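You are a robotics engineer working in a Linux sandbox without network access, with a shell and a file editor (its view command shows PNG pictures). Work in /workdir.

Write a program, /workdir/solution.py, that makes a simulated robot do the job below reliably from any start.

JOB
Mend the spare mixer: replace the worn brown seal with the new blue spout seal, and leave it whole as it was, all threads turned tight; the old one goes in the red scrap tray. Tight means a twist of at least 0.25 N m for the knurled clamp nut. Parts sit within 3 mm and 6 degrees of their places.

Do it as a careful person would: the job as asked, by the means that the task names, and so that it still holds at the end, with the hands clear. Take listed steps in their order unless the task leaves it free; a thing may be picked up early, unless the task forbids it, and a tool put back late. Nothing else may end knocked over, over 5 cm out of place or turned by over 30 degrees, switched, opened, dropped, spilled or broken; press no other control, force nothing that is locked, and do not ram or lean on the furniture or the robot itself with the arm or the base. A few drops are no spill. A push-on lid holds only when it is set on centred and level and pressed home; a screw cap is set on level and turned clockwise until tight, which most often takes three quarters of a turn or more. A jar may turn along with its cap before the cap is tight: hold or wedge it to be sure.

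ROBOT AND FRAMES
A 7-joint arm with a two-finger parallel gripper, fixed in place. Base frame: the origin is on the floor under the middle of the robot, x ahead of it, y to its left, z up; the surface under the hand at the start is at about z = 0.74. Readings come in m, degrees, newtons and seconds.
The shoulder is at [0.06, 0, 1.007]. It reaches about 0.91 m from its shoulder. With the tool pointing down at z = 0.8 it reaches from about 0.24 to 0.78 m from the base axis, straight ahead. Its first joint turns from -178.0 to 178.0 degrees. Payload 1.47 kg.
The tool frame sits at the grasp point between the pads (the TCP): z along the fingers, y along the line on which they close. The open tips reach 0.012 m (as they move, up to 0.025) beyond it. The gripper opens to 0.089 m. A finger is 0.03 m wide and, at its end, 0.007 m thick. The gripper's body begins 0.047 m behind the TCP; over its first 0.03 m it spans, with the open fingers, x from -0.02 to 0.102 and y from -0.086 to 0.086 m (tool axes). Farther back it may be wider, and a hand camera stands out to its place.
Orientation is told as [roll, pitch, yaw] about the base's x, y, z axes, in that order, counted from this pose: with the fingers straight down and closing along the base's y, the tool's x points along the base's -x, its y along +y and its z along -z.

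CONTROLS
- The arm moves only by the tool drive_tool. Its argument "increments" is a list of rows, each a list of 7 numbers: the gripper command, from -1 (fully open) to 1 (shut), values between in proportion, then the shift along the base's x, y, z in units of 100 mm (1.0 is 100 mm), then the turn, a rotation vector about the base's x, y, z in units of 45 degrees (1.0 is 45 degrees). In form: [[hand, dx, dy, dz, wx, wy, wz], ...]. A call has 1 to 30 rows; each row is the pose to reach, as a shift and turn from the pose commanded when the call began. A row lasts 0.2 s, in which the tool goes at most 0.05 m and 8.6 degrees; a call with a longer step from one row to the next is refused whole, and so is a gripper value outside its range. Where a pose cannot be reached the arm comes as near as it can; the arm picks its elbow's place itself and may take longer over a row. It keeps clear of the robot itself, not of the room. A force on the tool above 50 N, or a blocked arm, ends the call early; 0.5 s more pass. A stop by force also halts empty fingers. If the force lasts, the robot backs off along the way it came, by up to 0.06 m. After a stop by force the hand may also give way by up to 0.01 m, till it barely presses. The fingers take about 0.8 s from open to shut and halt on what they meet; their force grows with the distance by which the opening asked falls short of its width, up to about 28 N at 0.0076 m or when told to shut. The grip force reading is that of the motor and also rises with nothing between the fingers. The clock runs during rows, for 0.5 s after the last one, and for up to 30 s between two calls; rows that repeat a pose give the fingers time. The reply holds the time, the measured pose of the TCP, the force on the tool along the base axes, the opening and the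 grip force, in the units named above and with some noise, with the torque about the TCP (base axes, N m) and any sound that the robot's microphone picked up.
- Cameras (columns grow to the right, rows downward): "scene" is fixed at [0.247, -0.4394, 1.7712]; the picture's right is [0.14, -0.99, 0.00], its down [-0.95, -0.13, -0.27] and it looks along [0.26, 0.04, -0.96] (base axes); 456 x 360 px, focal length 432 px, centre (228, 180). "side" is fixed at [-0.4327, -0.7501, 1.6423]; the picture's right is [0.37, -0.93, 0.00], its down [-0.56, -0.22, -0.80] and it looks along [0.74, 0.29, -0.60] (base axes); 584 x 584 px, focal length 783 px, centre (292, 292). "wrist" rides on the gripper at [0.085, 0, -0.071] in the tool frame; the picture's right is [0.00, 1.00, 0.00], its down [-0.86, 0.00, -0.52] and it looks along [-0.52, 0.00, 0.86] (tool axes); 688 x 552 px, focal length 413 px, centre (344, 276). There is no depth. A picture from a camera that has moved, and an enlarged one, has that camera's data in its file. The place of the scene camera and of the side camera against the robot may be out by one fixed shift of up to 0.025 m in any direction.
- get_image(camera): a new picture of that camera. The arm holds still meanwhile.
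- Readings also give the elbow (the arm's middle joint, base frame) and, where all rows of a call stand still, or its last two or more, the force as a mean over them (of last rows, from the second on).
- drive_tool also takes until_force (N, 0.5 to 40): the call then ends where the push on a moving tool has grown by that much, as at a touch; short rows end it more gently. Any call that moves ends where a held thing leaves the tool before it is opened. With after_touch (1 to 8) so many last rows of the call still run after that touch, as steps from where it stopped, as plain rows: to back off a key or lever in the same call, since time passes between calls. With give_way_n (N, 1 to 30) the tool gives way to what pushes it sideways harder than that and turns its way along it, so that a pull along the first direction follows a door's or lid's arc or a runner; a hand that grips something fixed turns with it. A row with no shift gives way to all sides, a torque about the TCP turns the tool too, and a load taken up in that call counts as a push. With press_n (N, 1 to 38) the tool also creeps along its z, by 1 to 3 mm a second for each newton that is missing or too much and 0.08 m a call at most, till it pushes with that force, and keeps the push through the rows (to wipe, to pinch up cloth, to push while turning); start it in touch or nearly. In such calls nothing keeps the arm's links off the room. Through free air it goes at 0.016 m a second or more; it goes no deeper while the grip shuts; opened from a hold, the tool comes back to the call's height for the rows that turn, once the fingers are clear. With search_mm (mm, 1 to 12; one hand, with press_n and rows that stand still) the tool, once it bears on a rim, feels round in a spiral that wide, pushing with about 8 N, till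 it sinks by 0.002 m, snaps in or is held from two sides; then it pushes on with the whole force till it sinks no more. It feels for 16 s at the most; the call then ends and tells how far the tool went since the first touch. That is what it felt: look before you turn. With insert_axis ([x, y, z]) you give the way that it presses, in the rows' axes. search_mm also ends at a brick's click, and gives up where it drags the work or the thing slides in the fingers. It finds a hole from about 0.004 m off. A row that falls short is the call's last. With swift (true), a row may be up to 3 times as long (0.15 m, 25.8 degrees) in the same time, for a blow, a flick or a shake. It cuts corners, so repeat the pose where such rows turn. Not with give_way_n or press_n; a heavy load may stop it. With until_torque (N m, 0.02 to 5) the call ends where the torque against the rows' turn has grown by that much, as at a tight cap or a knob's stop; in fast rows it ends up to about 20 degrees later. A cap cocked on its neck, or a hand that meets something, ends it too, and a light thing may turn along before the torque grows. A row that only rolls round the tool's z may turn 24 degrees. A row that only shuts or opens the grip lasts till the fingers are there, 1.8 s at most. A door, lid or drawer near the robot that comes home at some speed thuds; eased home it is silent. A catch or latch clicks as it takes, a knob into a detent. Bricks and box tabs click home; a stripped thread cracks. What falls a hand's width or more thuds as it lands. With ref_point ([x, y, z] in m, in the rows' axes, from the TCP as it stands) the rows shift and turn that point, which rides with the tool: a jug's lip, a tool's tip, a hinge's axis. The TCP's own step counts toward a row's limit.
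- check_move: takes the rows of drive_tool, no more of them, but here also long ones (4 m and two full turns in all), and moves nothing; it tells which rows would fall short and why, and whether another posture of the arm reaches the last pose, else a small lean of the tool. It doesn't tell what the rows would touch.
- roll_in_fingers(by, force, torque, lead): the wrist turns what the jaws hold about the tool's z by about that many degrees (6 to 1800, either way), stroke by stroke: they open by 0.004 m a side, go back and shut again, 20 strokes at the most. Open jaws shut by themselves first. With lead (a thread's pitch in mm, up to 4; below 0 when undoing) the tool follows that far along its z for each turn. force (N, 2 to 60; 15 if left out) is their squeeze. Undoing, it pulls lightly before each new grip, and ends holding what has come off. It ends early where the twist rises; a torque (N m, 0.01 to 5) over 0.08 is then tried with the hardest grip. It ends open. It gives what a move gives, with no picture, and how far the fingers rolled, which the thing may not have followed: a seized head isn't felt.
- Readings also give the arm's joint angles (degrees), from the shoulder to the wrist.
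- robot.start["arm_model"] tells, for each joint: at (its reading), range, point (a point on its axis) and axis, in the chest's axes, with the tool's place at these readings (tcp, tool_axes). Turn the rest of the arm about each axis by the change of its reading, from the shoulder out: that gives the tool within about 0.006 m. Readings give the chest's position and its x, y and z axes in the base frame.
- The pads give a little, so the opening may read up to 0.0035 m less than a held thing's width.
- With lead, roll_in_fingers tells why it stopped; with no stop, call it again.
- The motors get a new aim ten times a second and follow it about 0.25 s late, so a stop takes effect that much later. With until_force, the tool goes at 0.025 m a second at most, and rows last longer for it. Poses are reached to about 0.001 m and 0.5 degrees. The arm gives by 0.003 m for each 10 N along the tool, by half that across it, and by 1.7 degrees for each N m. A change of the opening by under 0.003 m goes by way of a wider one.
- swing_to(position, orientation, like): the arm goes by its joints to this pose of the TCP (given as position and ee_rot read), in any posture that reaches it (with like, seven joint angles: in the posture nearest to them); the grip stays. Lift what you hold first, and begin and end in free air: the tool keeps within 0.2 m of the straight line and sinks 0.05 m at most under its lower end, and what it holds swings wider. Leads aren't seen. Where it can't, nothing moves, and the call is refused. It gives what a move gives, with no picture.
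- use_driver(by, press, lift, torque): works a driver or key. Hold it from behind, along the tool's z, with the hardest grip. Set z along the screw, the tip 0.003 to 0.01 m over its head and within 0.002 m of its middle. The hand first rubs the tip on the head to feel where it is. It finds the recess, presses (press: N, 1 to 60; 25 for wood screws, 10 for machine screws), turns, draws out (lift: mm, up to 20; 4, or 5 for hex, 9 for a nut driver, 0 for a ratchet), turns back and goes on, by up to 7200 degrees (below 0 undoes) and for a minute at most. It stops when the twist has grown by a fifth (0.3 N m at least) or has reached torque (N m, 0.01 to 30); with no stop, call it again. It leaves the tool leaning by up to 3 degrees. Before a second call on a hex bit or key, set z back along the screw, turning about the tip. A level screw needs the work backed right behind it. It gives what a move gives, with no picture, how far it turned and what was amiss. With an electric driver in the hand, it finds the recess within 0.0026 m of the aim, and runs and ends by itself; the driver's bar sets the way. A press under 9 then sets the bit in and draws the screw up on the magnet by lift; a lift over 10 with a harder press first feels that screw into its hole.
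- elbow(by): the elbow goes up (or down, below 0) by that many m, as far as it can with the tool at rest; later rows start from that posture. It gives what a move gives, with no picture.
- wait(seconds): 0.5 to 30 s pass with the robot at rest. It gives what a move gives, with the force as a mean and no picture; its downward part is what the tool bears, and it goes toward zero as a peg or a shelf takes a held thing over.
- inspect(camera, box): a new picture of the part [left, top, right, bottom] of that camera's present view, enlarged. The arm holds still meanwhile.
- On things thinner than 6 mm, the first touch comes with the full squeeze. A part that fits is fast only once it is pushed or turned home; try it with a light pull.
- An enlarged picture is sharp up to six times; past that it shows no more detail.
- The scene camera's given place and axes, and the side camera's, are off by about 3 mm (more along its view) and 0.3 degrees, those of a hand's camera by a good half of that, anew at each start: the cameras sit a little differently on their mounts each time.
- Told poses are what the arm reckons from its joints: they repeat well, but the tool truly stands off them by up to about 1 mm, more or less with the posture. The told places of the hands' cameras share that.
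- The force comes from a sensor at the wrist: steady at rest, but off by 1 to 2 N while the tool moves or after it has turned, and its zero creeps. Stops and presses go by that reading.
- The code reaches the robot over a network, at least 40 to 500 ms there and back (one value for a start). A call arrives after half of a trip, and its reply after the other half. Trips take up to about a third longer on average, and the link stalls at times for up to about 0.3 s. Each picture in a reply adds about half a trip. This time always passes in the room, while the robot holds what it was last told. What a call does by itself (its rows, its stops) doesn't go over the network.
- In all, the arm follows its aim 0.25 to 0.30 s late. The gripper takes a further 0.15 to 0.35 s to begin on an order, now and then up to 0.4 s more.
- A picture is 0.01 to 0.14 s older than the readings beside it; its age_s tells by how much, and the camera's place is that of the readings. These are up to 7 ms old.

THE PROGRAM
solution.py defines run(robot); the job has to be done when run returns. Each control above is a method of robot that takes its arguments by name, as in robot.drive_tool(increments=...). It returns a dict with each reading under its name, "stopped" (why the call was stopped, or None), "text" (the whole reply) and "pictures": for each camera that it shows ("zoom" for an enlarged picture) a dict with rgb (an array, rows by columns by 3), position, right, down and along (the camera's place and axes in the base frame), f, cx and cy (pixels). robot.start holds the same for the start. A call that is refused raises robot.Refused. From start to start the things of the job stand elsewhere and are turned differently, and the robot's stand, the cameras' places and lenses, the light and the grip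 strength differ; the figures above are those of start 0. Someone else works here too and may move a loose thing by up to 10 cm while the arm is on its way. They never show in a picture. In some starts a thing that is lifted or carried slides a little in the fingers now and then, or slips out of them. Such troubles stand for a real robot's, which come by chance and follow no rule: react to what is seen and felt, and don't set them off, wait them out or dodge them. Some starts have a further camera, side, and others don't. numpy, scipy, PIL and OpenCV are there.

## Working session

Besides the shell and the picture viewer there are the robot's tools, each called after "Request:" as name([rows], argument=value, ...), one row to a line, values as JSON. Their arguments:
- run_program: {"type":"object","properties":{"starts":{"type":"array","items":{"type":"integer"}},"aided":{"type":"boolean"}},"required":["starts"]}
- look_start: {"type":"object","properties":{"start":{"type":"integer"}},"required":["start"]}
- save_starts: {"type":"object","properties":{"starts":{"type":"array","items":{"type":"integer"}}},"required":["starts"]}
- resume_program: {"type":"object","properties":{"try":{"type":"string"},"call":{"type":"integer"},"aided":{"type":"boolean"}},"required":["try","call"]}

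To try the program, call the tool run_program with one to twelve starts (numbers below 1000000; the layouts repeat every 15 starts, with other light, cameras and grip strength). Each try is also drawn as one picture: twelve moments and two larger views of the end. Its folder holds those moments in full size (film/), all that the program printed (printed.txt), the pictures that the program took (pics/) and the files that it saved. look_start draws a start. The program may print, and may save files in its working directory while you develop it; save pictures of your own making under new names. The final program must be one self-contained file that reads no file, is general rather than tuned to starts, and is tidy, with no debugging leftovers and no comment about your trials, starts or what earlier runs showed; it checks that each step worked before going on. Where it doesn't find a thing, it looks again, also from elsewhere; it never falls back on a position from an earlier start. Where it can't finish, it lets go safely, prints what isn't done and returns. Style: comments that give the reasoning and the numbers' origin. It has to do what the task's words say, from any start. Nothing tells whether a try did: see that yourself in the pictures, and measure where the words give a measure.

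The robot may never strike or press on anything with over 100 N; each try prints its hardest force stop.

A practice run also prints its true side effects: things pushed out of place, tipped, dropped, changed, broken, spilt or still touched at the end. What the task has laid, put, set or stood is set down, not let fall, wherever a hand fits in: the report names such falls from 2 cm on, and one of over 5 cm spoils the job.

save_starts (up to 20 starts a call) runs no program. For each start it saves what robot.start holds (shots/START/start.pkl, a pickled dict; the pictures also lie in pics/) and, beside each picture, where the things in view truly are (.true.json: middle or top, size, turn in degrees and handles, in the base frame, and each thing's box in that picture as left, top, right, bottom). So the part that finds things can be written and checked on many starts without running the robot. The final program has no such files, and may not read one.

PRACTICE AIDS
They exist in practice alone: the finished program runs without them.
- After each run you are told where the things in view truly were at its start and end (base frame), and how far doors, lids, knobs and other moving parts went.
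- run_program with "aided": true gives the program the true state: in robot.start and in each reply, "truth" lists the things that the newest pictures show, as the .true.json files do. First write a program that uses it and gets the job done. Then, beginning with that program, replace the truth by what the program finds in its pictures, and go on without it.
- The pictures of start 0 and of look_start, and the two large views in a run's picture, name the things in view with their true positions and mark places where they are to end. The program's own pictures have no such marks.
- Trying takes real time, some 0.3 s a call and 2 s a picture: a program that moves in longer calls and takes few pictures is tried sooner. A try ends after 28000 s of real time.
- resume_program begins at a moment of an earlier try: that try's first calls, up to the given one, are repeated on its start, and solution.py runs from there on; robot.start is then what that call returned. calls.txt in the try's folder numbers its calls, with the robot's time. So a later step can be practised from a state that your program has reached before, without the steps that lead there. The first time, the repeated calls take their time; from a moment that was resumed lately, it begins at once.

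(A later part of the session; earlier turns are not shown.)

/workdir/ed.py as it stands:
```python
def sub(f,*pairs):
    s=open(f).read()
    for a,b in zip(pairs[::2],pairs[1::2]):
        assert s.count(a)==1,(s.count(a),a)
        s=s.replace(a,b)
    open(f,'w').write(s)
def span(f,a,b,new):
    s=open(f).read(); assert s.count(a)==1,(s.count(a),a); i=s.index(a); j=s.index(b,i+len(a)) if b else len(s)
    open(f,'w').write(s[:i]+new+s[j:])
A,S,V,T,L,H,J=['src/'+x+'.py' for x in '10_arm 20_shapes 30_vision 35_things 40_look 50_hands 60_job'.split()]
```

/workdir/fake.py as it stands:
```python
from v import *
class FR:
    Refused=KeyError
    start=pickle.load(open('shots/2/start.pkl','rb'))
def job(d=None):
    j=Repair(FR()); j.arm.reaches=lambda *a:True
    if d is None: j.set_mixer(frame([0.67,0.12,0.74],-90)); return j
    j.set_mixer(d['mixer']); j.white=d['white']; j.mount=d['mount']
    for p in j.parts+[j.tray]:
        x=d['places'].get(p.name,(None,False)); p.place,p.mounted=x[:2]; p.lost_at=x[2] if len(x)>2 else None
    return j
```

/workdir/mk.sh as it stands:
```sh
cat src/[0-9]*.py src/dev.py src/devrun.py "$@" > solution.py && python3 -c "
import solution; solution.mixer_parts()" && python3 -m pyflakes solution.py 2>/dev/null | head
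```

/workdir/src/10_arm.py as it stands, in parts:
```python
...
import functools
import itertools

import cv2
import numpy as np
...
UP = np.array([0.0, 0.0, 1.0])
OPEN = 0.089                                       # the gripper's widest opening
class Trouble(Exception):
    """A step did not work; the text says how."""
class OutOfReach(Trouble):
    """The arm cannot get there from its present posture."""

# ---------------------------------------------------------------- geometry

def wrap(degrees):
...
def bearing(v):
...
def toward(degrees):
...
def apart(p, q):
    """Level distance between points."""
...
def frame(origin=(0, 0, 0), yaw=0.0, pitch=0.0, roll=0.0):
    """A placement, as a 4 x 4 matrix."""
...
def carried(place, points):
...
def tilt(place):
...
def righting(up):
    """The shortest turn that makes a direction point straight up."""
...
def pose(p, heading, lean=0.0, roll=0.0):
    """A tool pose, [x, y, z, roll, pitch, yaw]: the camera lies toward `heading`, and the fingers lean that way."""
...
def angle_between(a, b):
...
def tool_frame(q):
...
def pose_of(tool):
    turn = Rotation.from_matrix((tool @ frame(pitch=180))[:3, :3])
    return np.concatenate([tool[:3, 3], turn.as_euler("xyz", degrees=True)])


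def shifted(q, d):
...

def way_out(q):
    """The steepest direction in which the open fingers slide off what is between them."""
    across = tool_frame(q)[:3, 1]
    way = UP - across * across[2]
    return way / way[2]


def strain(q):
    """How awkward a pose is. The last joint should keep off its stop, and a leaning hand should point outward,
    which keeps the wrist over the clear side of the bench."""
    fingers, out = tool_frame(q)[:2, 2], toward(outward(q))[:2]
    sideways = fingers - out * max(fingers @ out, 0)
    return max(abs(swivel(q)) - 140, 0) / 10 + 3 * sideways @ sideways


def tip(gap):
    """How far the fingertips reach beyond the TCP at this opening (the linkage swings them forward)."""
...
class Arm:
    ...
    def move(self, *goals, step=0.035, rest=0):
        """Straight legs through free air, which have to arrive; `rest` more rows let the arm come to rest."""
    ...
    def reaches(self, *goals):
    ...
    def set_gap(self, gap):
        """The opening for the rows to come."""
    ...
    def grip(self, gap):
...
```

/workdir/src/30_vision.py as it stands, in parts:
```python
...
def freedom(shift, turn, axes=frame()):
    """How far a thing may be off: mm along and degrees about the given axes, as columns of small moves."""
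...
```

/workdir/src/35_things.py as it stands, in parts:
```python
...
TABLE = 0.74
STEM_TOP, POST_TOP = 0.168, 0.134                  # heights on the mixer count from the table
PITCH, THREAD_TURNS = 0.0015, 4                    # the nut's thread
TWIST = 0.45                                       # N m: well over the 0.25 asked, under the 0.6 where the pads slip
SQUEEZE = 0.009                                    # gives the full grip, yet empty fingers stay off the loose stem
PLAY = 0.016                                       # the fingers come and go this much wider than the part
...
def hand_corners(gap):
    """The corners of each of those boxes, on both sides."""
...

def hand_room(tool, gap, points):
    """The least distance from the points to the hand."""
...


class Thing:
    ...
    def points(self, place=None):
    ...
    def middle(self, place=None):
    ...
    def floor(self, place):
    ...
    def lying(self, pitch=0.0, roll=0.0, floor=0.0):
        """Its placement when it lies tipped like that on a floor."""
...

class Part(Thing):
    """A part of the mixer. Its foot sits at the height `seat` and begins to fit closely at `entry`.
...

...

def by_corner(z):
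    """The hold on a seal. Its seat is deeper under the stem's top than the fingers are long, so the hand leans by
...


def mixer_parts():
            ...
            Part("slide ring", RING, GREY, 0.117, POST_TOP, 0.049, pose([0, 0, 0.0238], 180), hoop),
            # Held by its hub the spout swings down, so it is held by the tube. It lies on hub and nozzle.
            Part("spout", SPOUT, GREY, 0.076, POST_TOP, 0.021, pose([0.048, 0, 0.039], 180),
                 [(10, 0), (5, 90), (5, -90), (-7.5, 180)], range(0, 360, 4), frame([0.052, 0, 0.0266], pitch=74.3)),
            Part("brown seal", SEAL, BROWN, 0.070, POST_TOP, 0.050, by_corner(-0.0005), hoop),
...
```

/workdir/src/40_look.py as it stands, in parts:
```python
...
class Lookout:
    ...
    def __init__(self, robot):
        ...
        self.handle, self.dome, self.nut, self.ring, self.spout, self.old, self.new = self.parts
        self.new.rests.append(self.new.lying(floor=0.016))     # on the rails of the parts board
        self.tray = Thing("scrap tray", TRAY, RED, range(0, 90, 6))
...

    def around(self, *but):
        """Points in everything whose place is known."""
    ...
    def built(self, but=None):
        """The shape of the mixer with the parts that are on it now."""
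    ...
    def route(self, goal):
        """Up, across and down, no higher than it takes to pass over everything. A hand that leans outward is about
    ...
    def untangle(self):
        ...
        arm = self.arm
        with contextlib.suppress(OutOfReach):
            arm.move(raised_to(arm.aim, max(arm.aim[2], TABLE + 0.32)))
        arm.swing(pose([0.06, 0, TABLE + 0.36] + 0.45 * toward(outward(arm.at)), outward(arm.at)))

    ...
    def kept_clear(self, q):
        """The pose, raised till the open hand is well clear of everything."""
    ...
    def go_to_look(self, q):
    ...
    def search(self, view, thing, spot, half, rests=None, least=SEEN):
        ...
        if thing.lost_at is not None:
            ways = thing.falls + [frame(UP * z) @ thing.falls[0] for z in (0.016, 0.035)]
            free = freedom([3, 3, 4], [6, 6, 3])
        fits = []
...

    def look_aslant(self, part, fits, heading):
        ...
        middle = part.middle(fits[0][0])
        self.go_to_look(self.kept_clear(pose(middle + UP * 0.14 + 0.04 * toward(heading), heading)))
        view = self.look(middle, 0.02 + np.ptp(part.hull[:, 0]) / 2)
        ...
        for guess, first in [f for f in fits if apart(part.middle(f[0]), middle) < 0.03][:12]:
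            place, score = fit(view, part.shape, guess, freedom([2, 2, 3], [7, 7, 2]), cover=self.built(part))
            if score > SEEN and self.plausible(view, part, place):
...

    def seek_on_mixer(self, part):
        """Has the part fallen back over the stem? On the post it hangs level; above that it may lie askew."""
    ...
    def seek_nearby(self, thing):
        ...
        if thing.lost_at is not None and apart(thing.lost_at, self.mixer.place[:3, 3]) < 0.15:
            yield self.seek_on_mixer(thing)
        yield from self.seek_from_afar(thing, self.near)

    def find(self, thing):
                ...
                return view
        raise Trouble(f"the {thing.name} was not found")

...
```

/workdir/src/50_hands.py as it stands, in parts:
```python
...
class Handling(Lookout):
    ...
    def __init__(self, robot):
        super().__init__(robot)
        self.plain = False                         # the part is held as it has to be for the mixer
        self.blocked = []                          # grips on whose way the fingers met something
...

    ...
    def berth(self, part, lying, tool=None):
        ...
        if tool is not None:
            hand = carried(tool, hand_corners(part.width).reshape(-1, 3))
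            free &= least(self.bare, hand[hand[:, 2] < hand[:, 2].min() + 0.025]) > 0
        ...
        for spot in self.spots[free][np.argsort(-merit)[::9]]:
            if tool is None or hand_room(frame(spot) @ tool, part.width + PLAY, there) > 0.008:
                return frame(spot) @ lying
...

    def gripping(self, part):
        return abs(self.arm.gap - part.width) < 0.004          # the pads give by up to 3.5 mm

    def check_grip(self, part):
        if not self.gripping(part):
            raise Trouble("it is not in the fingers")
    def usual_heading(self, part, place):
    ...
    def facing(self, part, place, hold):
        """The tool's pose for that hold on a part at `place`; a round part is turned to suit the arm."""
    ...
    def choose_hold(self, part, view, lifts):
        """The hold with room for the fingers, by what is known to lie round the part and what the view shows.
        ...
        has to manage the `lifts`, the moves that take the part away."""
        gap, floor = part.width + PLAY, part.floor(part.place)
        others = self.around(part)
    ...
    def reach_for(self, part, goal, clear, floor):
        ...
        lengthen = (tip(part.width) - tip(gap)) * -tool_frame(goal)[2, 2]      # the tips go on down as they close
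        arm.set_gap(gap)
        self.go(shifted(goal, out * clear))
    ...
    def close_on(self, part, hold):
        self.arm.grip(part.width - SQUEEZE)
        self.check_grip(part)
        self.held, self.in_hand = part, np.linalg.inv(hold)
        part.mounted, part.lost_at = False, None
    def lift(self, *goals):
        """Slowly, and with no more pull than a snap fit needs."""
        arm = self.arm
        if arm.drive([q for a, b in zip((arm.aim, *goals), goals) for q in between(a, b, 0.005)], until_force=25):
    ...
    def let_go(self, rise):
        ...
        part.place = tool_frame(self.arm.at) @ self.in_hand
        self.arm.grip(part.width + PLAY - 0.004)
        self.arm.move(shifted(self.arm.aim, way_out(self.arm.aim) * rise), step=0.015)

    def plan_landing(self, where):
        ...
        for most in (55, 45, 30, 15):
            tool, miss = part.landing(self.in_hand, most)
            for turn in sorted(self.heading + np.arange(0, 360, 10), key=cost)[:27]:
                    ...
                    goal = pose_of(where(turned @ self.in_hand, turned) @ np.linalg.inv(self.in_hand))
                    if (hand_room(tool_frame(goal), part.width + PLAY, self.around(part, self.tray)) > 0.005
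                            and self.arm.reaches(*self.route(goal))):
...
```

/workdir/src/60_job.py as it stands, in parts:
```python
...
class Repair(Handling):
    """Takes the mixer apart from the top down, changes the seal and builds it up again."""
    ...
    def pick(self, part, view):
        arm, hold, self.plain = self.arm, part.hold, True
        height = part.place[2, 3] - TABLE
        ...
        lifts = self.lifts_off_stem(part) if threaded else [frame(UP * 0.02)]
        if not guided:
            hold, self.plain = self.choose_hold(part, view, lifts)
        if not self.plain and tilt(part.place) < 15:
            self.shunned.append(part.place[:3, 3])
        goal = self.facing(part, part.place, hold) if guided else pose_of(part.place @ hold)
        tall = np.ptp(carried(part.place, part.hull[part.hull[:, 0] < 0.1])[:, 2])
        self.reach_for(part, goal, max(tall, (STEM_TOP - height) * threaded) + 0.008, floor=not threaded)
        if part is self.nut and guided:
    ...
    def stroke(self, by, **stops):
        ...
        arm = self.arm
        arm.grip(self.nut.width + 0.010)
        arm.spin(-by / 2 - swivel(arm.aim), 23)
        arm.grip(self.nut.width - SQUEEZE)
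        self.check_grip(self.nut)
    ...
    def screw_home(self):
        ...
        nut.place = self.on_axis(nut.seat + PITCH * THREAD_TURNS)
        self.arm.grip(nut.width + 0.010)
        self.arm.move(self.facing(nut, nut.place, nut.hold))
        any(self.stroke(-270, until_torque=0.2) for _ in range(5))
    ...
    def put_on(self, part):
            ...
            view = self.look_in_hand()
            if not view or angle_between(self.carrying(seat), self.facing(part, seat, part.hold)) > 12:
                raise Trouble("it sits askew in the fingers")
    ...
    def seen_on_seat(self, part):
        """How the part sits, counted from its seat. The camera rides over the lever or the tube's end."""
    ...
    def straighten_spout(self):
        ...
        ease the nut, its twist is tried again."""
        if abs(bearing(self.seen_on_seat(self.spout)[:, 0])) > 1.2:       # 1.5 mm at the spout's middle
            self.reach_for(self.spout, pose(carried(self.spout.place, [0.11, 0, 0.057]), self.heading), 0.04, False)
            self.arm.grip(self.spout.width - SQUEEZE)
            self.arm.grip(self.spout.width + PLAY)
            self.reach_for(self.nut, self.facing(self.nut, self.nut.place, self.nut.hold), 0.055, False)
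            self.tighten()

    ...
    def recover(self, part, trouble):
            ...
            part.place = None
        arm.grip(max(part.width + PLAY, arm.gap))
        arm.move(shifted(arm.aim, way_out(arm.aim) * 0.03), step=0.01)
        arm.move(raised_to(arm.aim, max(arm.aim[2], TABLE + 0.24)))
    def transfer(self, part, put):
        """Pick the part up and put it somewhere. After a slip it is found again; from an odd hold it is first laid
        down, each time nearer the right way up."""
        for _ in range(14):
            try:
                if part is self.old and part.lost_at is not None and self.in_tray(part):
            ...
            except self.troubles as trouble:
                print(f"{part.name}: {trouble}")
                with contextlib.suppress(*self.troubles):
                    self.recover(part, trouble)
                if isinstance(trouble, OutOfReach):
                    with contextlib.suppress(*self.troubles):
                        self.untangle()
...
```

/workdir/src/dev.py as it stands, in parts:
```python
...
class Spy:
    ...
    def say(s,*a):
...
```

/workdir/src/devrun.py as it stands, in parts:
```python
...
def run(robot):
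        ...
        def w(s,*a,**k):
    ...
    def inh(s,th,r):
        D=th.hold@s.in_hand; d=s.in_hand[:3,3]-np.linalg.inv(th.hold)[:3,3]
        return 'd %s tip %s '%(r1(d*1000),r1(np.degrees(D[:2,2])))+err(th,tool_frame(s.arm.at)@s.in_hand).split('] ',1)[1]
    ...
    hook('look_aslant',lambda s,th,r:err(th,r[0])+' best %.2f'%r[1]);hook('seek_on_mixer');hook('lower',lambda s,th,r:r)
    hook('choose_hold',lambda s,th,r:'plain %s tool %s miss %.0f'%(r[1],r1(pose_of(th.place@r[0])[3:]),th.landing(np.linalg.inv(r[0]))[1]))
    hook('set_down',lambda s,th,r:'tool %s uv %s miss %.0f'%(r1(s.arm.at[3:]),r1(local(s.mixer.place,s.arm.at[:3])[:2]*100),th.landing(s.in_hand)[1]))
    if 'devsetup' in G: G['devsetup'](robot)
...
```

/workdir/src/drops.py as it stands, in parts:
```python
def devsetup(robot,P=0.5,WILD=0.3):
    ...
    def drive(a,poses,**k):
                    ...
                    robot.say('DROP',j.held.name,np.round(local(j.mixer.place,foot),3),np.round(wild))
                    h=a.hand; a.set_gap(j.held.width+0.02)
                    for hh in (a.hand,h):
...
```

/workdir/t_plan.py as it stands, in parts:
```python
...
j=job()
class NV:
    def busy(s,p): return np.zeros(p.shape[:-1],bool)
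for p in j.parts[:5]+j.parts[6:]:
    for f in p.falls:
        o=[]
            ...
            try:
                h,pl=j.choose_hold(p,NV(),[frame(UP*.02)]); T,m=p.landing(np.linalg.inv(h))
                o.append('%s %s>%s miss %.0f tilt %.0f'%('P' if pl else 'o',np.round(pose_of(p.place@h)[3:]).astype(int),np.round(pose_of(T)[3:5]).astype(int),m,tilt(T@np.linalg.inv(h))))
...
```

View /workdir/pics/a.png

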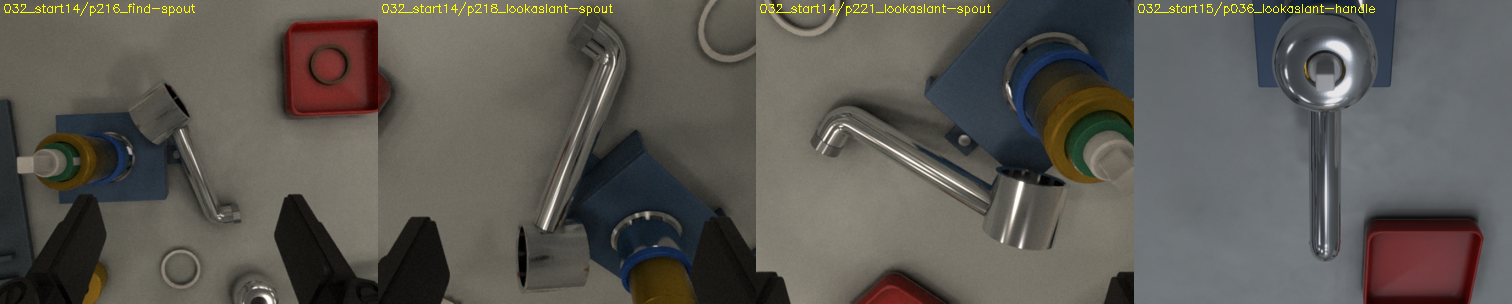

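```bash
cd /workdir && python3 - <<'E'
from ed import *
import re
span(T,"class Part(Thing):","def by_corner(",'''class Hold(NamedTuple):
    """The tool's placement in the part's frame, the opening then, and by how much the pinch misses the pads' middle.
    With a plain hold the part can go on the mixer."""
    tool: np.ndarray
    width: float
    plain: bool = True
    off_centre: float = 0.0


class Part(Thing):
    """A part of the mixer. Its foot sits at the height `seat` and begins to fit closely at `entry`.
    `hold` is the tool's pose, in the part's frame, that puts it on, and `width` the opening then.
    `falls` are the (pitch, roll) in which it can come to rest; the first is the right way up.
    `waists` are where it is round: placement, width, and how far the pads' tip and edge should overlap."""

    def __init__(self, name, shape, colour, seat, entry, width, hold, falls, turns=(0,), waists=None):
        super().__init__(name, shape, colour, turns)
        self.seat, self.entry, self.hold, self.lean = seat, entry, Hold(tool_frame(hold), width), hold[4]
        self.height = shape[0].section[:, 1].max()
        bite = min(self.height / 2, 0.008)
        self.waists = waists or [(frame(UP * bite), width, bite, 0.006)]
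        self.rests = [self.lying(*falls[0])]
        self.falls = [self.lying(*fall) for fall in falls] + [self.lying(*falls[0], z) for z in (BOARD, PLATE_TOP)]
        self.propped = [self.lying(pitch + by, roll) for pitch, roll in falls for by in (-15, 15) if not self.round]

    def holds(self):
        """The plain holds, then pinches across each waist from all sides, with the pads' middle or either edge."""
        for turn in range(0, 360, 15) if self.round else [0]:
            yield Hold(frame(yaw=turn) @ self.hold.tool, self.hold.width)
        for waist, width, bite, edge in self.waists:
            for turn, pitch, side in itertools.product(range(0, 360, 15), range(0, 360, 10), (0, -1, 1)):
                x = side * (0.015 - edge)
                yield Hold(waist @ frame(yaw=turn, pitch=pitch) @ frame([x, 0, bite - tip(width)]), width, False, abs(x))

    def landing(self, in_hand, width, most=55):
        """The tool's placement, over a floor at z = 0 and leaning by `most` degrees at most, that sets the part down
        most nearly the right way up, and by how many degrees it misses. A millimetre of fall counts as two."""
        exact = frame(-(self.rests[0] @ np.linalg.inv(in_hand))[:3, 3]) @ self.rests[0] @ np.linalg.inv(in_hand)
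        lean, way = np.radians(np.mgrid[0:56:5, 0:360:10].reshape(2, -1))
        ups = np.vstack([exact[2, :3], np.c_[np.sin(lean) * np.cos(way), np.sin(lean) * np.sin(way), -np.cos(lean)]])
        own = (carried(in_hand, self.hull) @ ups.T).min(0)
        hand = (hand_corners(width + PLAY) @ ups.T).min(1)
        low = np.minimum(own, hand[0])
        fall = own - low + np.maximum(ups @ self.middle(in_hand) - own - 0.032, 0)     # no part rests higher
        miss = np.degrees(np.arccos(np.clip(ups @ ups[0], -1, 1))) + 2000 * fall
        miss += 1000 * ((hand[1:].min(0) < low + 0.006) | (ups[:, 2] > -np.cos(np.radians(most + 1))))
        best = np.argmin(miss)
        return frame(-UP * low[best]) @ righting(exact[:3, :3] @ ups[best]) @ exact, miss[best]


''')
sub(T,"STEM_TOP, POST_TOP = 0.168, 0.134                  # heights on the mixer count from the table\n",
"STEM_TOP, POST_TOP, PLATE_TOP = 0.168, 0.134, 0.035            # heights on the mixer count from the table\nBOARD = 0.016                                      # the rails of the parts board\n",
"range(0, 360, 4), frame([0.052, 0, 0.0266], pitch=74.3)),","range(0, 360, 4), tube_and_rims),",
"""    return [Part("handle\"""","""    tube_and_rims = [(frame([0.052, 0, 0.0266], pitch=74.3), 0.021, 0.008, 0.006),
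                     *[(frame(UP * z), 0.049, 0.003, 0.003) for z in (0.0, 0.039)]]
    return [Part("handle\"""")
sub(A,"import itertools\n","import itertools\nfrom typing import NamedTuple\n",
'''# ---------------------------------------------------------------- geometry''','''class Missing(Trouble):
    """A thing was looked for all over the bench in vain."""


# ---------------------------------------------------------------- geometry''',
'''    turn = Rotation.from_matrix((tool @ frame(pitch=180))[:3, :3])
    return np.concatenate([tool[:3, 3], turn.as_euler("xyz", degrees=True)])''',
'''    m = tool @ frame(pitch=180)
    angles = np.arctan2([m[2, 1], -m[2, 0], m[1, 0]], [m[2, 2], np.hypot(m[0, 0], m[1, 0]), m[0, 0]])
    return np.concatenate([tool[:3, 3], np.degrees(angles)])''')
sub(L,"self.new.lying(floor=0.016))     # on the rails of the parts board","self.new.lying(floor=BOARD))",
"""            ways = thing.falls + [frame(UP * z) @ thing.falls[0] for z in (0.016, 0.035)]
            free = freedom([3, 3, 4], [6, 6, 3])""","""            ways, free = thing.falls + thing.propped * (half < 0.1), freedom([3, 3, 4], [6, 6, 3])""",
"""        self.go_to_look(self.kept_clear(pose(middle + UP * 0.14 + 0.04 * toward(heading), heading)))""",
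"""        back = max(TABLE + 0.065 - middle[2], 0) * (UP + 0.7 * toward(heading))        # over all that stands about
        self.go_to_look(self.kept_clear(pose(middle + UP * 0.09 + back, heading)))""",
"freedom([2, 2, 3], [7, 7, 2]), cover=self.built(part))","freedom([2, 2, 5], [7, 7, 2]), cover=self.built(part))",
"""            yield self.seek_on_mixer(thing)""","""            with contextlib.suppress(OutOfReach):
                yield self.seek_on_mixer(thing)""",
"""raise Trouble(f"the {thing.name} was not found")""","""raise Missing(f"the {thing.name} was not found")""")
sub(H,"""        self.plain = False ""","""        self.width = OPEN                          # the opening at which the fingers hold what they reach for
        self.plain = False """,
"hand_corners(part.width).reshape","hand_corners(self.width).reshape","tool, part.width + PLAY, there)","tool, self.width + PLAY, there)",
"""    def gripping(self, part):
        return abs(self.arm.gap - part.width) < 0.004          # the pads give by up to 3.5 mm

    def check_grip(self, part):
        if not self.gripping(part):""","""    def gripping(self):
        return abs(self.arm.gap - self.width) < 0.004          # the pads give by up to 3.5 mm

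    def check_grip(self):
        if not self.gripping():""")
span(H,"        gap, floor = part.width + PLAY, part.floor(part.place)","        arm.set_gap(gap)",'''        floor, others = part.floor(part.place), self.around(part)
        others = others[(apart(others, part.middle()) < 0.12 + 2 * (others[:, 2] - TABLE)) & (others[:, 2] > floor)]
        own = part.points()

        def cost(hold):
            tool, gap = part.place @ hold.tool, hold.width + PLAY
            if tilt(tool) < 128:
                return np.inf
            lows = carried(tool, hand_corners(hold.width))[..., 2].min(1)
            if lows[0] < floor - (0.004 if hold.plain else 0.001) or lows[1:].min() < TABLE + 0.008:
                return np.inf
            q, feet = pose_of(tool), carried(tool, finger_ends(gap))
            room = min(hand_room(frame(way_out(q) * z) @ tool, gap, others) for z in (0, 0.03, 0.07))
            room = min(room, 2 * hand_room(tool, gap, own), 2 * hand_room(tool, hold.width, others) - 0.002)
            crowded = 3 * view.busy(feet)[feet[..., 2] < feet[..., 2].min() + 0.008].mean() * (floor < TABLE + 0.03)
            tried = sum(apart(q, b) < 0.015 and angle_between(q, b) < 25 for b in self.blocked)
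            if hold.plain:
                detour = abs(wrap(q[5] - 180 - self.usual_heading(part, tool))) / 180 * part.round
            else:
                miss = part.landing(np.linalg.inv(hold.tool), hold.width)[1]
                detour = 2.5 + miss / 12 + 30 * hold.off_centre + (180 - tilt(tool)) / 90
            awkward = max(strain(q), strain(pose_of(lifts[-1] @ tool)))
            return 1000 * max(0.005 - room, 0) + crowded + 3 * tried + awkward + detour

        holds = list(part.holds())
        costs = np.array([cost(hold) for hold in holds])
        for i in np.argsort(costs)[:min(20, np.isfinite(costs).sum())]:
            goal, *away = (pose_of(move @ part.place @ holds[i].tool) for move in (frame(), *lifts))
            if self.arm.reaches(*self.route(shifted(goal, way_out(goal) * 0.04)), goal, *away):
                return holds[i]
        raise OutOfReach("it lies out of reach")

    def reach_for(self, width, goal, clear, floor=False):
        """Bring the open fingers round something from `clear` above it. With `floor`, feel for what it lies on."""
        arm, gap, out, self.width = self.arm, width + PLAY, way_out(goal), width
        lengthen = (tip(width) - tip(gap)) * -tool_frame(goal)[2, 2]           # the tips go on down as they close
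''')
sub(T,"def hand_room(",'''def finger_ends(gap):
    """A grid on the end faces of both fingers, and a millimetre beyond."""
    x, y = np.mgrid[-0.016:0.017:0.002, gap / 2:gap / 2 + 0.011:0.002]
    return np.dstack([np.tile(x, 2), np.hstack([y, -y]), np.tile(0 * x + tip(gap), 2)])


def hand_room(''')
sub(H,"self.arm.grip(part.width - SQUEEZE)","self.arm.grip(self.width - SQUEEZE)",
"self.held, self.in_hand = part, np.linalg.inv(hold)","self.held, self.in_hand, self.plain = part, np.linalg.inv(hold.tool), hold.plain",
"self.arm.grip(part.width + PLAY - 0.004)","self.arm.grip(self.width + PLAY - 0.004)",
"part.landing(self.in_hand, most)","part.landing(self.in_hand, self.width, most)",
"tool_frame(goal), part.width + PLAY,","tool_frame(goal), self.width + PLAY,")
sub(J,"arm, hold, self.plain = self.arm, part.hold, True","arm = self.arm",
"""        if not guided:
            hold, self.plain = self.choose_hold(part, view, lifts)
        if not self.plain and""","""        hold = part.hold if guided else self.choose_hold(part, view, lifts)
        if not hold.plain and""",
"goal = self.facing(part, part.place, hold) if guided else pose_of(part.place @ hold)","goal = self.facing(part, part.place, hold.tool) if guided else pose_of(part.place @ hold.tool)",
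"self.reach_for(part, goal,","self.reach_for(hold.width, goal,",
"arm.grip(self.nut.width + 0.010)","arm.grip(self.width + 0.010)","arm.grip(self.nut.width - SQUEEZE)","arm.grip(self.width - SQUEEZE)",
"self.arm.grip(nut.width + 0.010)","self.arm.grip(self.width + 0.010)","nut.place, nut.hold))","nut.place, nut.hold.tool))",
"self.facing(part, seat, part.hold))","self.facing(part, seat, part.hold.tool))",
"""            self.reach_for(self.spout, pose(carried(self.spout.place, [0.11, 0, 0.057]), self.heading), 0.04, False)
            self.arm.grip(self.spout.width - SQUEEZE)
            self.arm.grip(self.spout.width + PLAY)
            self.reach_for(self.nut, self.facing(self.nut, self.nut.place, self.nut.hold), 0.055, False)
""","""            self.reach_for(spout.hold.width, pose(carried(spout.place, [0.11, 0, 0.057]), self.heading), 0.04)
            self.arm.grip(self.width - SQUEEZE)
            self.arm.grip(self.width + PLAY)
            self.reach_for(nut.hold.width, self.facing(nut, nut.place, nut.hold.tool), 0.055)
""",
"""        if abs(bearing(self.seen_on_seat(self.spout)[:, 0])) > 1.2:       # 1.5 mm""","""        spout, nut = self.spout, self.nut
        if abs(bearing(self.seen_on_seat(spout)[:, 0])) > 1.2:                 # 1.5 mm""",
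"arm.grip(max(part.width + PLAY, arm.gap))","arm.grip(max(self.width + PLAY, arm.gap))",
"""        for _ in range(14):
            try:""","""        searches = 0
        for _ in range(14):
            try:""",
"""                print(f"{part.name}: {trouble}")
""","""                print(f"{part.name}: {trouble}")
                searches += isinstance(trouble, Missing)
                if searches == 3:
                    raise
""")
for f in (H,J):
    s=open(f).read(); s=re.sub(r'(check_grip|gripping)\((part|self\.\w+)\)',r'\1()',s); open(f,'w').write(s)
sub('src/devrun.py',"D=th.hold@s.in_hand; d=s.in_hand[:3,3]-np.linalg.inv(th.hold)","D=th.hold.tool@s.in_hand; d=s.in_hand[:3,3]-np.linalg.inv(th.hold.tool)",
"'plain %s tool %s miss %.0f'%(r[1],r1(pose_of(th.place@r[0])[3:]),th.landing(np.linalg.inv(r[0]))[1])","'plain %s w %s tool %s miss %.0f'%(r.plain,r.width,r1(pose_of(th.place@r[0])[3:]),th.landing(np.linalg.inv(r[0]),r.width)[1])",
"th.landing(s.in_hand)[1]","th.landing(s.in_hand,s.width)[1]")
sub('src/drops.py',"j.held.width","j.width")
sub('t_plan.py',"h,pl=j.choose_hold(p,NV(),[frame(UP*.02)]); T,m=p.landing(np.linalg.inv(h))","h,w,pl,_=j.choose_hold(p,NV(),[frame(UP*.02)]); T,m=p.landing(np.linalg.inv(h),w); o.append(str(w))","for f in p.falls:","for f in p.falls[:-2]:")
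E
grep -n "\.width" src/[0-9]*.py | grep -vE "self\.width|hold\.width"; sh mk.sh; python3 t_plan.py | grep -E "spout|handle" | cut -c1-190
```

```text
handle 0 0.04 | o [  0   0 -45]>[0 0] miss 0 tilt 0 | 0.04 | P [ 0  0 70]>[0 0] miss 0 tilt 0 | 0.04 | P [  0   0 180]>[0 0] miss 0 tilt 0 0.6s
handle 90 0.04 | o [-22   0  90]>[ 0 55] miss 35 tilt 35 | 0.04 | o [-22   0 160]>[ 0 55] miss 35 tilt 35 | 0.04 | o [-22   0 -90]>[ 0 55] miss 35 tilt 35 0.6s
handle 90 0.04 | o [ 22   0 -90]>[ 0 55] miss 35 tilt 35 | 0.04 | o [ -9  40 154]>[  0 -25] miss 25 tilt 25 | 0.04 | o [22  0 90]>[ 0 55] miss 35 tilt 35 0.9s
handle 174 0.04 | o [ -2 -34 166]>[ 0 55] miss 85 tilt 85 | 0.04 | o [ -9  51 168]>[  0 -40] miss 90 tilt 90 | 0.04 | o [  0  44 180]>[  0 -35] miss 95 tilt 95 2.0s
spout 10 0.049 | o [  0   0 180]>[0 0] miss 0 tilt 10 | 0.021 | P [ 0 10 70]>[ 0 10] miss 0 tilt 10 | 0.021 | P [  0  10 180]>[ 0 10] miss 0 tilt 10 3.7s
spout 90 0.049 | o [-12 -29  96]>[14 54] miss 3 tilt 10 | 0.049 | o [-12 -29 166]>[14 54] miss 3 tilt 10 | 0.049 | o [-12 -29 -84]>[14 54] miss 3 tilt 10 2.6s
spout 90 0.049 | o [ 12 -29 -96]>[-14  54] miss 3 tilt 10 | 0.049 | o [-31  36 140]>[ 12 -44] miss 0 tilt 10 | 0.049 | o [ 12 -29  84]>[-14  54] miss 3 tilt 10 2.4s
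spout 172 0.049 | o [-10 -42  81]>[-14  54] miss 84 tilt 85 | 0.049 | o [  9 -38 -41]>[-26  50] miss 87 tilt 87 | 0.049 | o [-10 -40 -84]>[14 54] miss 84 tilt 85 3.5s
```

```bash
cd /workdir && for s in 3 19; do grep -B9 -A14 -m1 "LOOK_IN_HAND handle.*truetilt 25" runs/032_start$s/log.txt | grep -vE "check_move|image|go_to_look" | sed -E 's/ t[0-9.]+ / /; s/ M\[[^]]*\]//;s/ J\[[^]]*\]//' | cut -c1-170; done
```

```text
    CHOOSE_HOLD handle plain False tool [-10.4 -9.6 -137.7] miss 40 sc 0.00
498 go<reach_for<pick [0.5073,0.2189,0.8248] [-10.4,-9.8,-137.6] F[-0.46,0.01,-0.08] g0.056/0.0 
499 feel<reach_for<pick [0.5013,0.2261,0.7726] [-10.4,-9.8,-137.6] F[-0.1,-0.2,0.1] g0.056/0.0 
500 reach_for<pick [0.5021,0.2249,0.7772] [-10.4,-9.8,-137.6] F[0.0,0.0,0.2] g0.056/0.1 
501 grip<close_on<pick [0.5021,0.2251,0.7771] [-10.4,-9.8,-137.6] F[-0.18,0.0,0.09] g0.0396/27.8 
502 lift<pick [0.502,0.225,0.7968] [-10.4,-9.8,-137.6] F[0.2,-0.1,-1.2] g0.0396/27.6 
504 go<set_down<park [0.506,0.1977,0.8396] [-0.3,54.9,-110.4] F[0.92,0.11,-1.19] g0.0396/27.5 
505 inspect lookinhand-handle
    LOOK_IN_HAND handle d [2.0 0.0 -10.1] tip [-56.5 0.9] tilt 25.7 yaw 234.4 ERR [-0.7 -1.3 1.3] truetilt 25 yaw -130.0 sc 0.72
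507 go<set_down<park [0.5052,0.1973,0.8368] [-0.3,54.8,-108.6] F[0.78,0.28,-0.98] g0.0396/27.5 
508 feel<set_down<park [0.5058,0.1978,0.7658] [-0.2,54.8,-108.5] F[-0.3,-0.3,0.1] g0.0396/27.8 ['stopped in row 26: touch']
509 grip<let_go<set_down [0.5059,0.1978,0.7659] [-0.2,54.8,-108.5] F[-0.14,-0.15,-0.23] g0.0517/0.1 
510 let_go<set_down<park [0.5054,0.1979,0.8056] [-0.2,54.8,-108.5] F[0.0,-0.1,-0.4] g0.0517/0.1 
    SET_DOWN handle tool [-0.2 54.8 -108.5] uv [23.8 -17.2] miss 43 sc 0.72
    SEARCH handle at [0.5295, 0.2609, 0.7627] tilt 174.9 yaw 248.3 ERR [2.4 -0.7 -3.3] truetilt 174 yaw 69.0 all 175:0.61 7:0.49 7:0.43 89:0.39 1:0.37 sc 0.61
    SEARCH handle at [0.5274, 0.2615, 0.7643] tilt 174.0 yaw 250.9 ERR [-0.3 -1.4 -1.2] truetilt 174 yaw 69.0 all 174:0.55 1:0.52 89:0.37 175:0.37 3:0.35 sc 0.55
516 inspect lookaslant-handle
    CHOOSE_HOLD handle plain False tool [-8.5 -9.9 -87.5] miss 40 sc 0.00
663 go<reach_for<pick [0.0472,0.5589,0.8251] [-8.3,-9.8,-87.4] F[-0.21,0.2,-0.31] g0.056/0.1 
664 feel<reach_for<pick [0.039,0.5588,0.7727] [-8.3,-9.8,-87.4] F[0.2,-0.4,0.1] g0.056/0.1 
665 reach_for<pick [0.0404,0.5594,0.777] [-8.3,-9.7,-87.4] F[0.3,-0.2,-0.2] g0.056/0.0 
666 grip<close_on<pick [0.0404,0.5594,0.7769] [-8.3,-9.7,-87.4] F[0.38,-0.23,0.07] g0.0396/27.9 
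667 lift<pick [0.0406,0.559,0.797] [-8.3,-9.8,-87.4] F[-0.3,0.2,-1.2] g0.0396/26.9 
669 go<set_down<park [0.0788,0.5421,0.8396] [0.5,55.0,-89.5] F[0.09,0.15,-1.02] g0.0396/26.9 
670 inspect lookinhand-handle
    LOOK_IN_HAND handle d [2.4 -0.4 -10.5] tip [-56.5 0.5] tilt 25.4 yaw 256.5 ERR [-0.5 -1.1 1.9] truetilt 25 yaw -107.0 sc 0.72
672 go<set_down<park [0.0785,0.5421,0.8365] [0.5,54.9,-89.5] F[0.09,0.2,-1.0] g0.0396/27.1 
673 feel<set_down<park [0.078,0.5426,0.7658] [0.5,55.0,-89.5] F[0.5,-0.7,0.6] g0.0396/27.4 ['stopped in row 26: touch']
674 grip<let_go<set_down [0.0781,0.5425,0.7656] [0.4,54.9,-89.5] F[0.36,-0.36,0.16] g0.0516/0.1 
675 let_go<set_down<park [0.078,0.5423,0.8055] [0.4,54.9,-89.5] F[-0.1,0.0,0.0] g0.0516/0.1 
    SET_DOWN handle tool [0.4 54.9 -89.5] uv [-15.8 -18.1] miss 44 sc 0.72
    SEARCH handle at [0.0769, 0.6028, 0.7646] tilt 174.6 yaw 264.1 ERR [-0.4 0.4 -1.2] truetilt 174 yaw 84.0 all 175:0.59 2:0.41 2:0.40 2:0.33 94:0.32 sc 0.74
    SEARCH handle at [0.0775, 0.6022, 0.7643] tilt 175.6 yaw 263.5 ERR [0.5 0.3 -2.1] truetilt 174 yaw 84.0 all 176:0.55 0:0.46 96:0.38 2:0.36 85:0.35 sc 0.55
```

```bash
cd /workdir && python3 - <<'E'
from ed import *
span(A,"def way_out(q):","def strain(",'''def way_out(q, steepest):
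    """A direction in which the open fingers slide off what is between them: the steepest, or else their own."""
    _, across, along = tool_frame(q)[:3, :3].T
    way = UP - across * across[2] if steepest else along
    return way / way[2]


''')
sub(T,'''class Part(Thing):''','''class Waist(NamedTuple):
    """Where a part is round and can be pinched from all sides, and how far the pads' tip and edge should overlap."""
    place: np.ndarray
    width: float
    bite: float
    edge: float = 0.006
    turns: tuple = tuple(range(0, 360, 15))

    def holds(self):
        for turn, pitch, side in itertools.product(self.turns, range(0, 360, 10), (0, -1, 1)):
            x = side * (0.015 - self.edge)
            tool = self.place @ frame(yaw=turn, pitch=pitch) @ frame([x, 0, self.bite - tip(self.width)])
            yield Hold(tool, self.width, False, abs(x))


class Part(Thing):''',
"""the first is the right way up.
    `waists` are where it is round: placement, width, and how far the pads' tip and edge should overlap.\"\"\"""","""the first is the right way up.\"\"\"""",
"[(frame(UP * bite), width, bite, 0.006)]","[Waist(frame(UP * bite), width, bite)]",
"""        \"\"\"The plain holds, then pinches across each waist from all sides, with the pads' middle or either edge.\"\"\"\n""","")
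span(T,"        for waist, width, bite, edge in","    def landing(","""        for waist in self.waists:
            yield from waist.holds()

""")
span(T,"    tube_and_rims = [","    return [Part(","""    # The spout would swing down from its hub unless the fingers close along the tube. It lies on hub and nozzle.
    tube_and_rims = [Waist(frame([0.052, 0, 0.0266], pitch=74.3), 0.021, 0.008),
                     *[Waist(frame(UP * z), 0.049, 0.003, 0.003, (75, 90, 105, 255, 270, 285)) for z in (0.001, 0.039)]]
""")
sub(T,"            # Held by its hub the spout swings down, so it is held by the tube. It lies on hub and nozzle.\n","")
sub(H,"""            q, feet = pose_of(tool), carried(tool, finger_ends(gap))
            room = min(hand_room(frame(way_out(q) * z) @ tool, gap, others) for z in (0, 0.03, 0.07))""","""            q, feet = pose_of(tool), carried(tool, finger_ends(gap))
            room = min(hand_room(frame(way_out(q, hold.plain) * z) @ tool, gap, others) for z in (0, 0.03, 0.07))""",
"shifted(goal, way_out(goal) * 0.04)","shifted(goal, way_out(goal, holds[i].plain) * 0.04)",
"def reach_for(self, width, goal","def reach_for(self, hold, goal",
"""        arm, gap, out, self.width = self.arm, width + PLAY, way_out(goal), width
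        lengthen = (tip(width) - tip(gap)) * -tool_frame(goal)[2, 2]           #""","""        arm, gap, out, self.width = self.arm, hold.width + PLAY, way_out(goal, hold.plain), hold.width
        lengthen = (tip(hold.width) - tip(gap)) * -tool_frame(goal)[2, 2]      #""",
"way_out(self.arm.aim) * rise","way_out(self.arm.aim, self.plain) * rise")
sub(J,"self.reach_for(hold.width,","self.reach_for(hold,","self.reach_for(spout.hold.width,","self.reach_for(spout.hold,","self.reach_for(nut.hold.width,","self.reach_for(nut.hold,","way_out(arm.aim) * 0.03","way_out(arm.aim, False) * 0.03")
E
cat > src/t2.py <<'E'
def devsetup(robot):
    """dev only: tips the parked spout or handle over again and again, and has it righted"""
    rng=np.random.default_rng(int(robot.start['pictures']['wrist']['rgb'].sum()))
    def sight_post(s):
        for part in (s.spout,s.spout,s.handle,s.spout,s.dome):
            def tip_over(p):
                a=s.arm; a.move(shifted(a.aim,UP*0.045)); q=a.aim.copy(); w=q.copy(); w[3]+=rng.choice([-1,1])*(40 if p is s.spout else 55); w[2]+=0.02*(p is not s.spout); a.move(w)
                robot.say('DROP',p.name,w[3])
                with contextlib.suppress(Trouble): a.grip(s.width+0.03)
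                s.held=None; p.lost_at=a.at[:3]; p.place=None
                with contextlib.suppress(Trouble): a.move(shifted(a.aim,way_out(a.aim,False)*0.04))
            for put in (tip_over,s.park): s.transfer(part,put)
        raise Trouble('end of test')
    Repair.sight_post=sight_post
E
sh mk.sh src/t2.py; python3 t_plan.py | grep -E "spout" | cut -c1-190
```

```text
spout 10 0.021 | o [  0   6 180]>[0 6] miss 0 tilt 10 | 0.021 | P [ 0 10 70]>[ 0 10] miss 0 tilt 10 | 0.021 | P [  0  10 180]>[ 0 10] miss 0 tilt 10 1.7s
spout 90 0.049 | o [-12 -29  96]>[14 54] miss 3 tilt 10 | 0.049 | o [-12 -29 166]>[14 54] miss 3 tilt 10 | 0.049 | o [-12 -29 -84]>[14 54] miss 3 tilt 10 2.0s
spout 90 0.049 | o [ 12 -29 -96]>[-14  54] miss 3 tilt 10 | 0.049 | o [-15  49 148]>[ 12 -37] miss 0 tilt 10 | 0.049 | o [ 12 -29  84]>[-14  54] miss 3 tilt 10 1.7s
spout 172 0.049 | o [-10 -42  81]>[-14  54] miss 84 tilt 85 | 0.049 | o [  9 -38 -41]>[-26  50] miss 87 tilt 87 | 0.049 | o [-10 -40 -84]>[14 54] miss 84 tilt 85 1.3s
```

Request:
run_program(starts=[14,6,16,2], aided=true)

```text
start 14: the program ran to its end; ended at 1486 s after 456 calls; force stops 0; side effects: none; picture: runs/033_start14/film.png
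truly, at the start (base frame, m): blue spout seal middle [0.252, 0.506, 0.759], turned -39.0 degrees; swivel spout middle [0.509, 0.438, 0.847], turned 45.0 degrees; slide ring middle [0.46, 0.488, 0.86], turned 45.0 degrees; knurled clamp nut middle [0.46, 0.488, 0.874], turned 45.0 degrees; dome cover middle [0.46, 0.488, 0.88], turned 45.0 degrees; mixer handle middle [0.483, 0.465, 0.911], turned 45.0 degrees; worn brown seal middle [0.46, 0.488, 0.813], turned 45.0 degrees; mixer scrap top [0.714, 0.368, 0.744], turned -45.0 degrees; mixer parts board middle [0.266, 0.6, 0.762], turned -39.0 degrees
truly, at the end (base frame, m): blue spout seal middle [0.252, 0.506, 0.759], turned -39.0 degrees; swivel spout middle [0.583, 0.291, 0.764], turned 45.0 degrees; slide ring middle [0.408, 0.335, 0.742], turned 44.0 degrees; mixer cartridge middle [0.46, 0.488, 0.876], turned 45.0 degrees; knurled clamp nut middle [0.319, 0.413, 0.751], turned 168.0 degrees; dome cover middle [0.447, 0.246, 0.752], turned 41.0 degrees; mixer handle middle [0.55, 0.16, 0.757], turned 45.0 degrees; worn brown seal middle [0.459, 0.488, 0.813], turned 45.0 degrees; mixer scrap top [0.714, 0.368, 0.744], turned -45.0 degrees; filter housing middle [0.771, 0.184, 0.805], turned -45.0 degrees; red scrap tray middle [0.714, 0.368, 0.751], turned -45.0 degrees
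spout: a pose was out of reach
Could not measure the post: end of test.

start 6: the program ran to its end; ended at 1717 s after 537 calls; force stops 0; side effects: none; picture: runs/033_start6/film.png
truly, at the start (base frame, m): blue spout seal middle [0.604, 0.617, 0.759], turned -88.0 degrees; swivel spout middle [0.57, 0.35, 0.847], turned 0.0 degrees; slide ring middle [0.57, 0.42, 0.86], turned 0.0 degrees; knurled clamp nut middle [0.57, 0.42, 0.874], turned 0.0 degrees; dome cover middle [0.57, 0.42, 0.88], turned 0.0 degrees; mixer handle middle [0.57, 0.387, 0.911], turned 0.0 degrees; worn brown seal middle [0.57, 0.42, 0.813], turned 0.0 degrees; mixer scrap top [0.609, 0.275, 0.744], turned -140.0 degrees
truly, at the end (base frame, m): blue spout seal middle [0.604, 0.617, 0.759], turned -88.0 degrees; swivel spout middle [0.415, 0.418, 0.764], turned 0.0 degrees; slide ring middle [0.427, 0.252, 0.742], turned -10.0 degrees; mixer cartridge middle [0.57, 0.42, 0.876], turned 0.0 degrees; knurled clamp nut middle [0.326, 0.421, 0.751], turned 78.0 degrees; dome cover middle [0.349, 0.565, 0.752], turned -173.0 degrees; mixer handle middle [0.33, 0.275, 0.757], turned 0.0 degrees; worn brown seal middle [0.57, 0.42, 0.813], turned 0.0 degrees; mixer scrap top [0.609, 0.275, 0.744], turned -140.0 degrees
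spout: it is not in the fingers
spout: it slipped out of the fingers
dome cover: a pose was out of reach
Could not measure the post: end of test.

start 16: the program ran to its end; ended at 4172 s after 977 calls; force stops 0; side effects: none; picture: runs/033_start16/film.png
truly, at the start (base frame, m): blue spout seal middle [0.154, 0.779, 0.759], turned -16.0 degrees; swivel spout middle [0.297, 0.58, 0.847], turned 45.0 degrees; slide ring middle [0.248, 0.629, 0.86], turned 45.0 degrees; knurled clamp nut middle [0.247, 0.629, 0.874], turned 45.0 degrees; dome cover middle [0.247, 0.629, 0.88], turned 45.0 degrees; mixer handle middle [0.271, 0.606, 0.911], turned 45.0 degrees; worn brown seal middle [0.248, 0.629, 0.813], turned 45.0 degrees; mixer scrap top [0.502, 0.509, 0.744], turned -45.0 degrees
truly, at the end (base frame, m): blue spout seal middle [0.154, 0.779, 0.759], turned -16.0 degrees; swivel spout middle [0.138, 0.511, 0.764], turned 45.0 degrees; slide ring middle [0.519, 0.364, 0.742], turned -64.0 degrees; mixer cartridge middle [0.247, 0.629, 0.876], turned 45.0 degrees; knurled clamp nut middle [0.261, 0.414, 0.751], turned 145.0 degrees; dome cover middle [0.027, 0.637, 0.752], turned -131.0 degrees; mixer handle middle [0.334, 0.468, 0.757], turned 45.0 degrees; worn brown seal middle [0.247, 0.629, 0.813], turned 46.0 degrees; mixer scrap top [0.512, 0.513, 0.744], turned -48.0 degrees; mixer parts board middle [0.13, 0.871, 0.762], turned -16.0 degrees
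handle: it slipped out of the fingers
spout: a pose was out of reach
handle: it is not in the fingers
dome cover: the fingers met something on the way down
Could not measure the post: end of test.

start 2: the program ran to its end; ended at 3100 s after 731 calls; force stops 0; side effects: none; picture: runs/033_start2/film.png
truly, at the start (base frame, m): blue spout seal middle [0.636, 0.338, 0.759], turned -121.0 degrees; swivel spout middle [0.67, 0.05, 0.847], turned 0.0 degrees; slide ring middle [0.67, 0.12, 0.86], turned 0.0 degrees; knurled clamp nut middle [0.67, 0.12, 0.874], turned 0.0 degrees; dome cover middle [0.67, 0.12, 0.88], turned 0.0 degrees; mixer handle middle [0.67, 0.087, 0.911], turned 0.0 degrees; worn brown seal middle [0.67, 0.12, 0.813], turned 0.0 degrees; mixer scrap top [0.765, -0.145, 0.744], turned -90.0 degrees
truly, at the end (base frame, m): blue spout seal middle [0.636, 0.338, 0.759], turned -121.0 degrees; swivel spout middle [0.615, -0.113, 0.764], turned 0.0 degrees; slide ring middle [0.574, 0.249, 0.742], turned 0.0 degrees; mixer cartridge middle [0.67, 0.12, 0.876], turned 0.0 degrees; knurled clamp nut middle [0.526, 0.051, 0.751], turned 124.0 degrees; dome cover middle [0.518, 0.171, 0.752], turned 4.0 degrees; mixer handle middle [0.486, -0.075, 0.757], turned 0.0 degrees; worn brown seal middle [0.67, 0.12, 0.813], turned 0.0 degrees; mixer scrap top [0.765, -0.145, 0.744], turned -90.0 degrees; mixer parts board middle [0.731, 0.337, 0.762], turned -121.0 degrees
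spout: a pose was out of reach
handle: a pose was out of reach
dome cover: a pose was out of reach
Could not measure the post: end of test.
```

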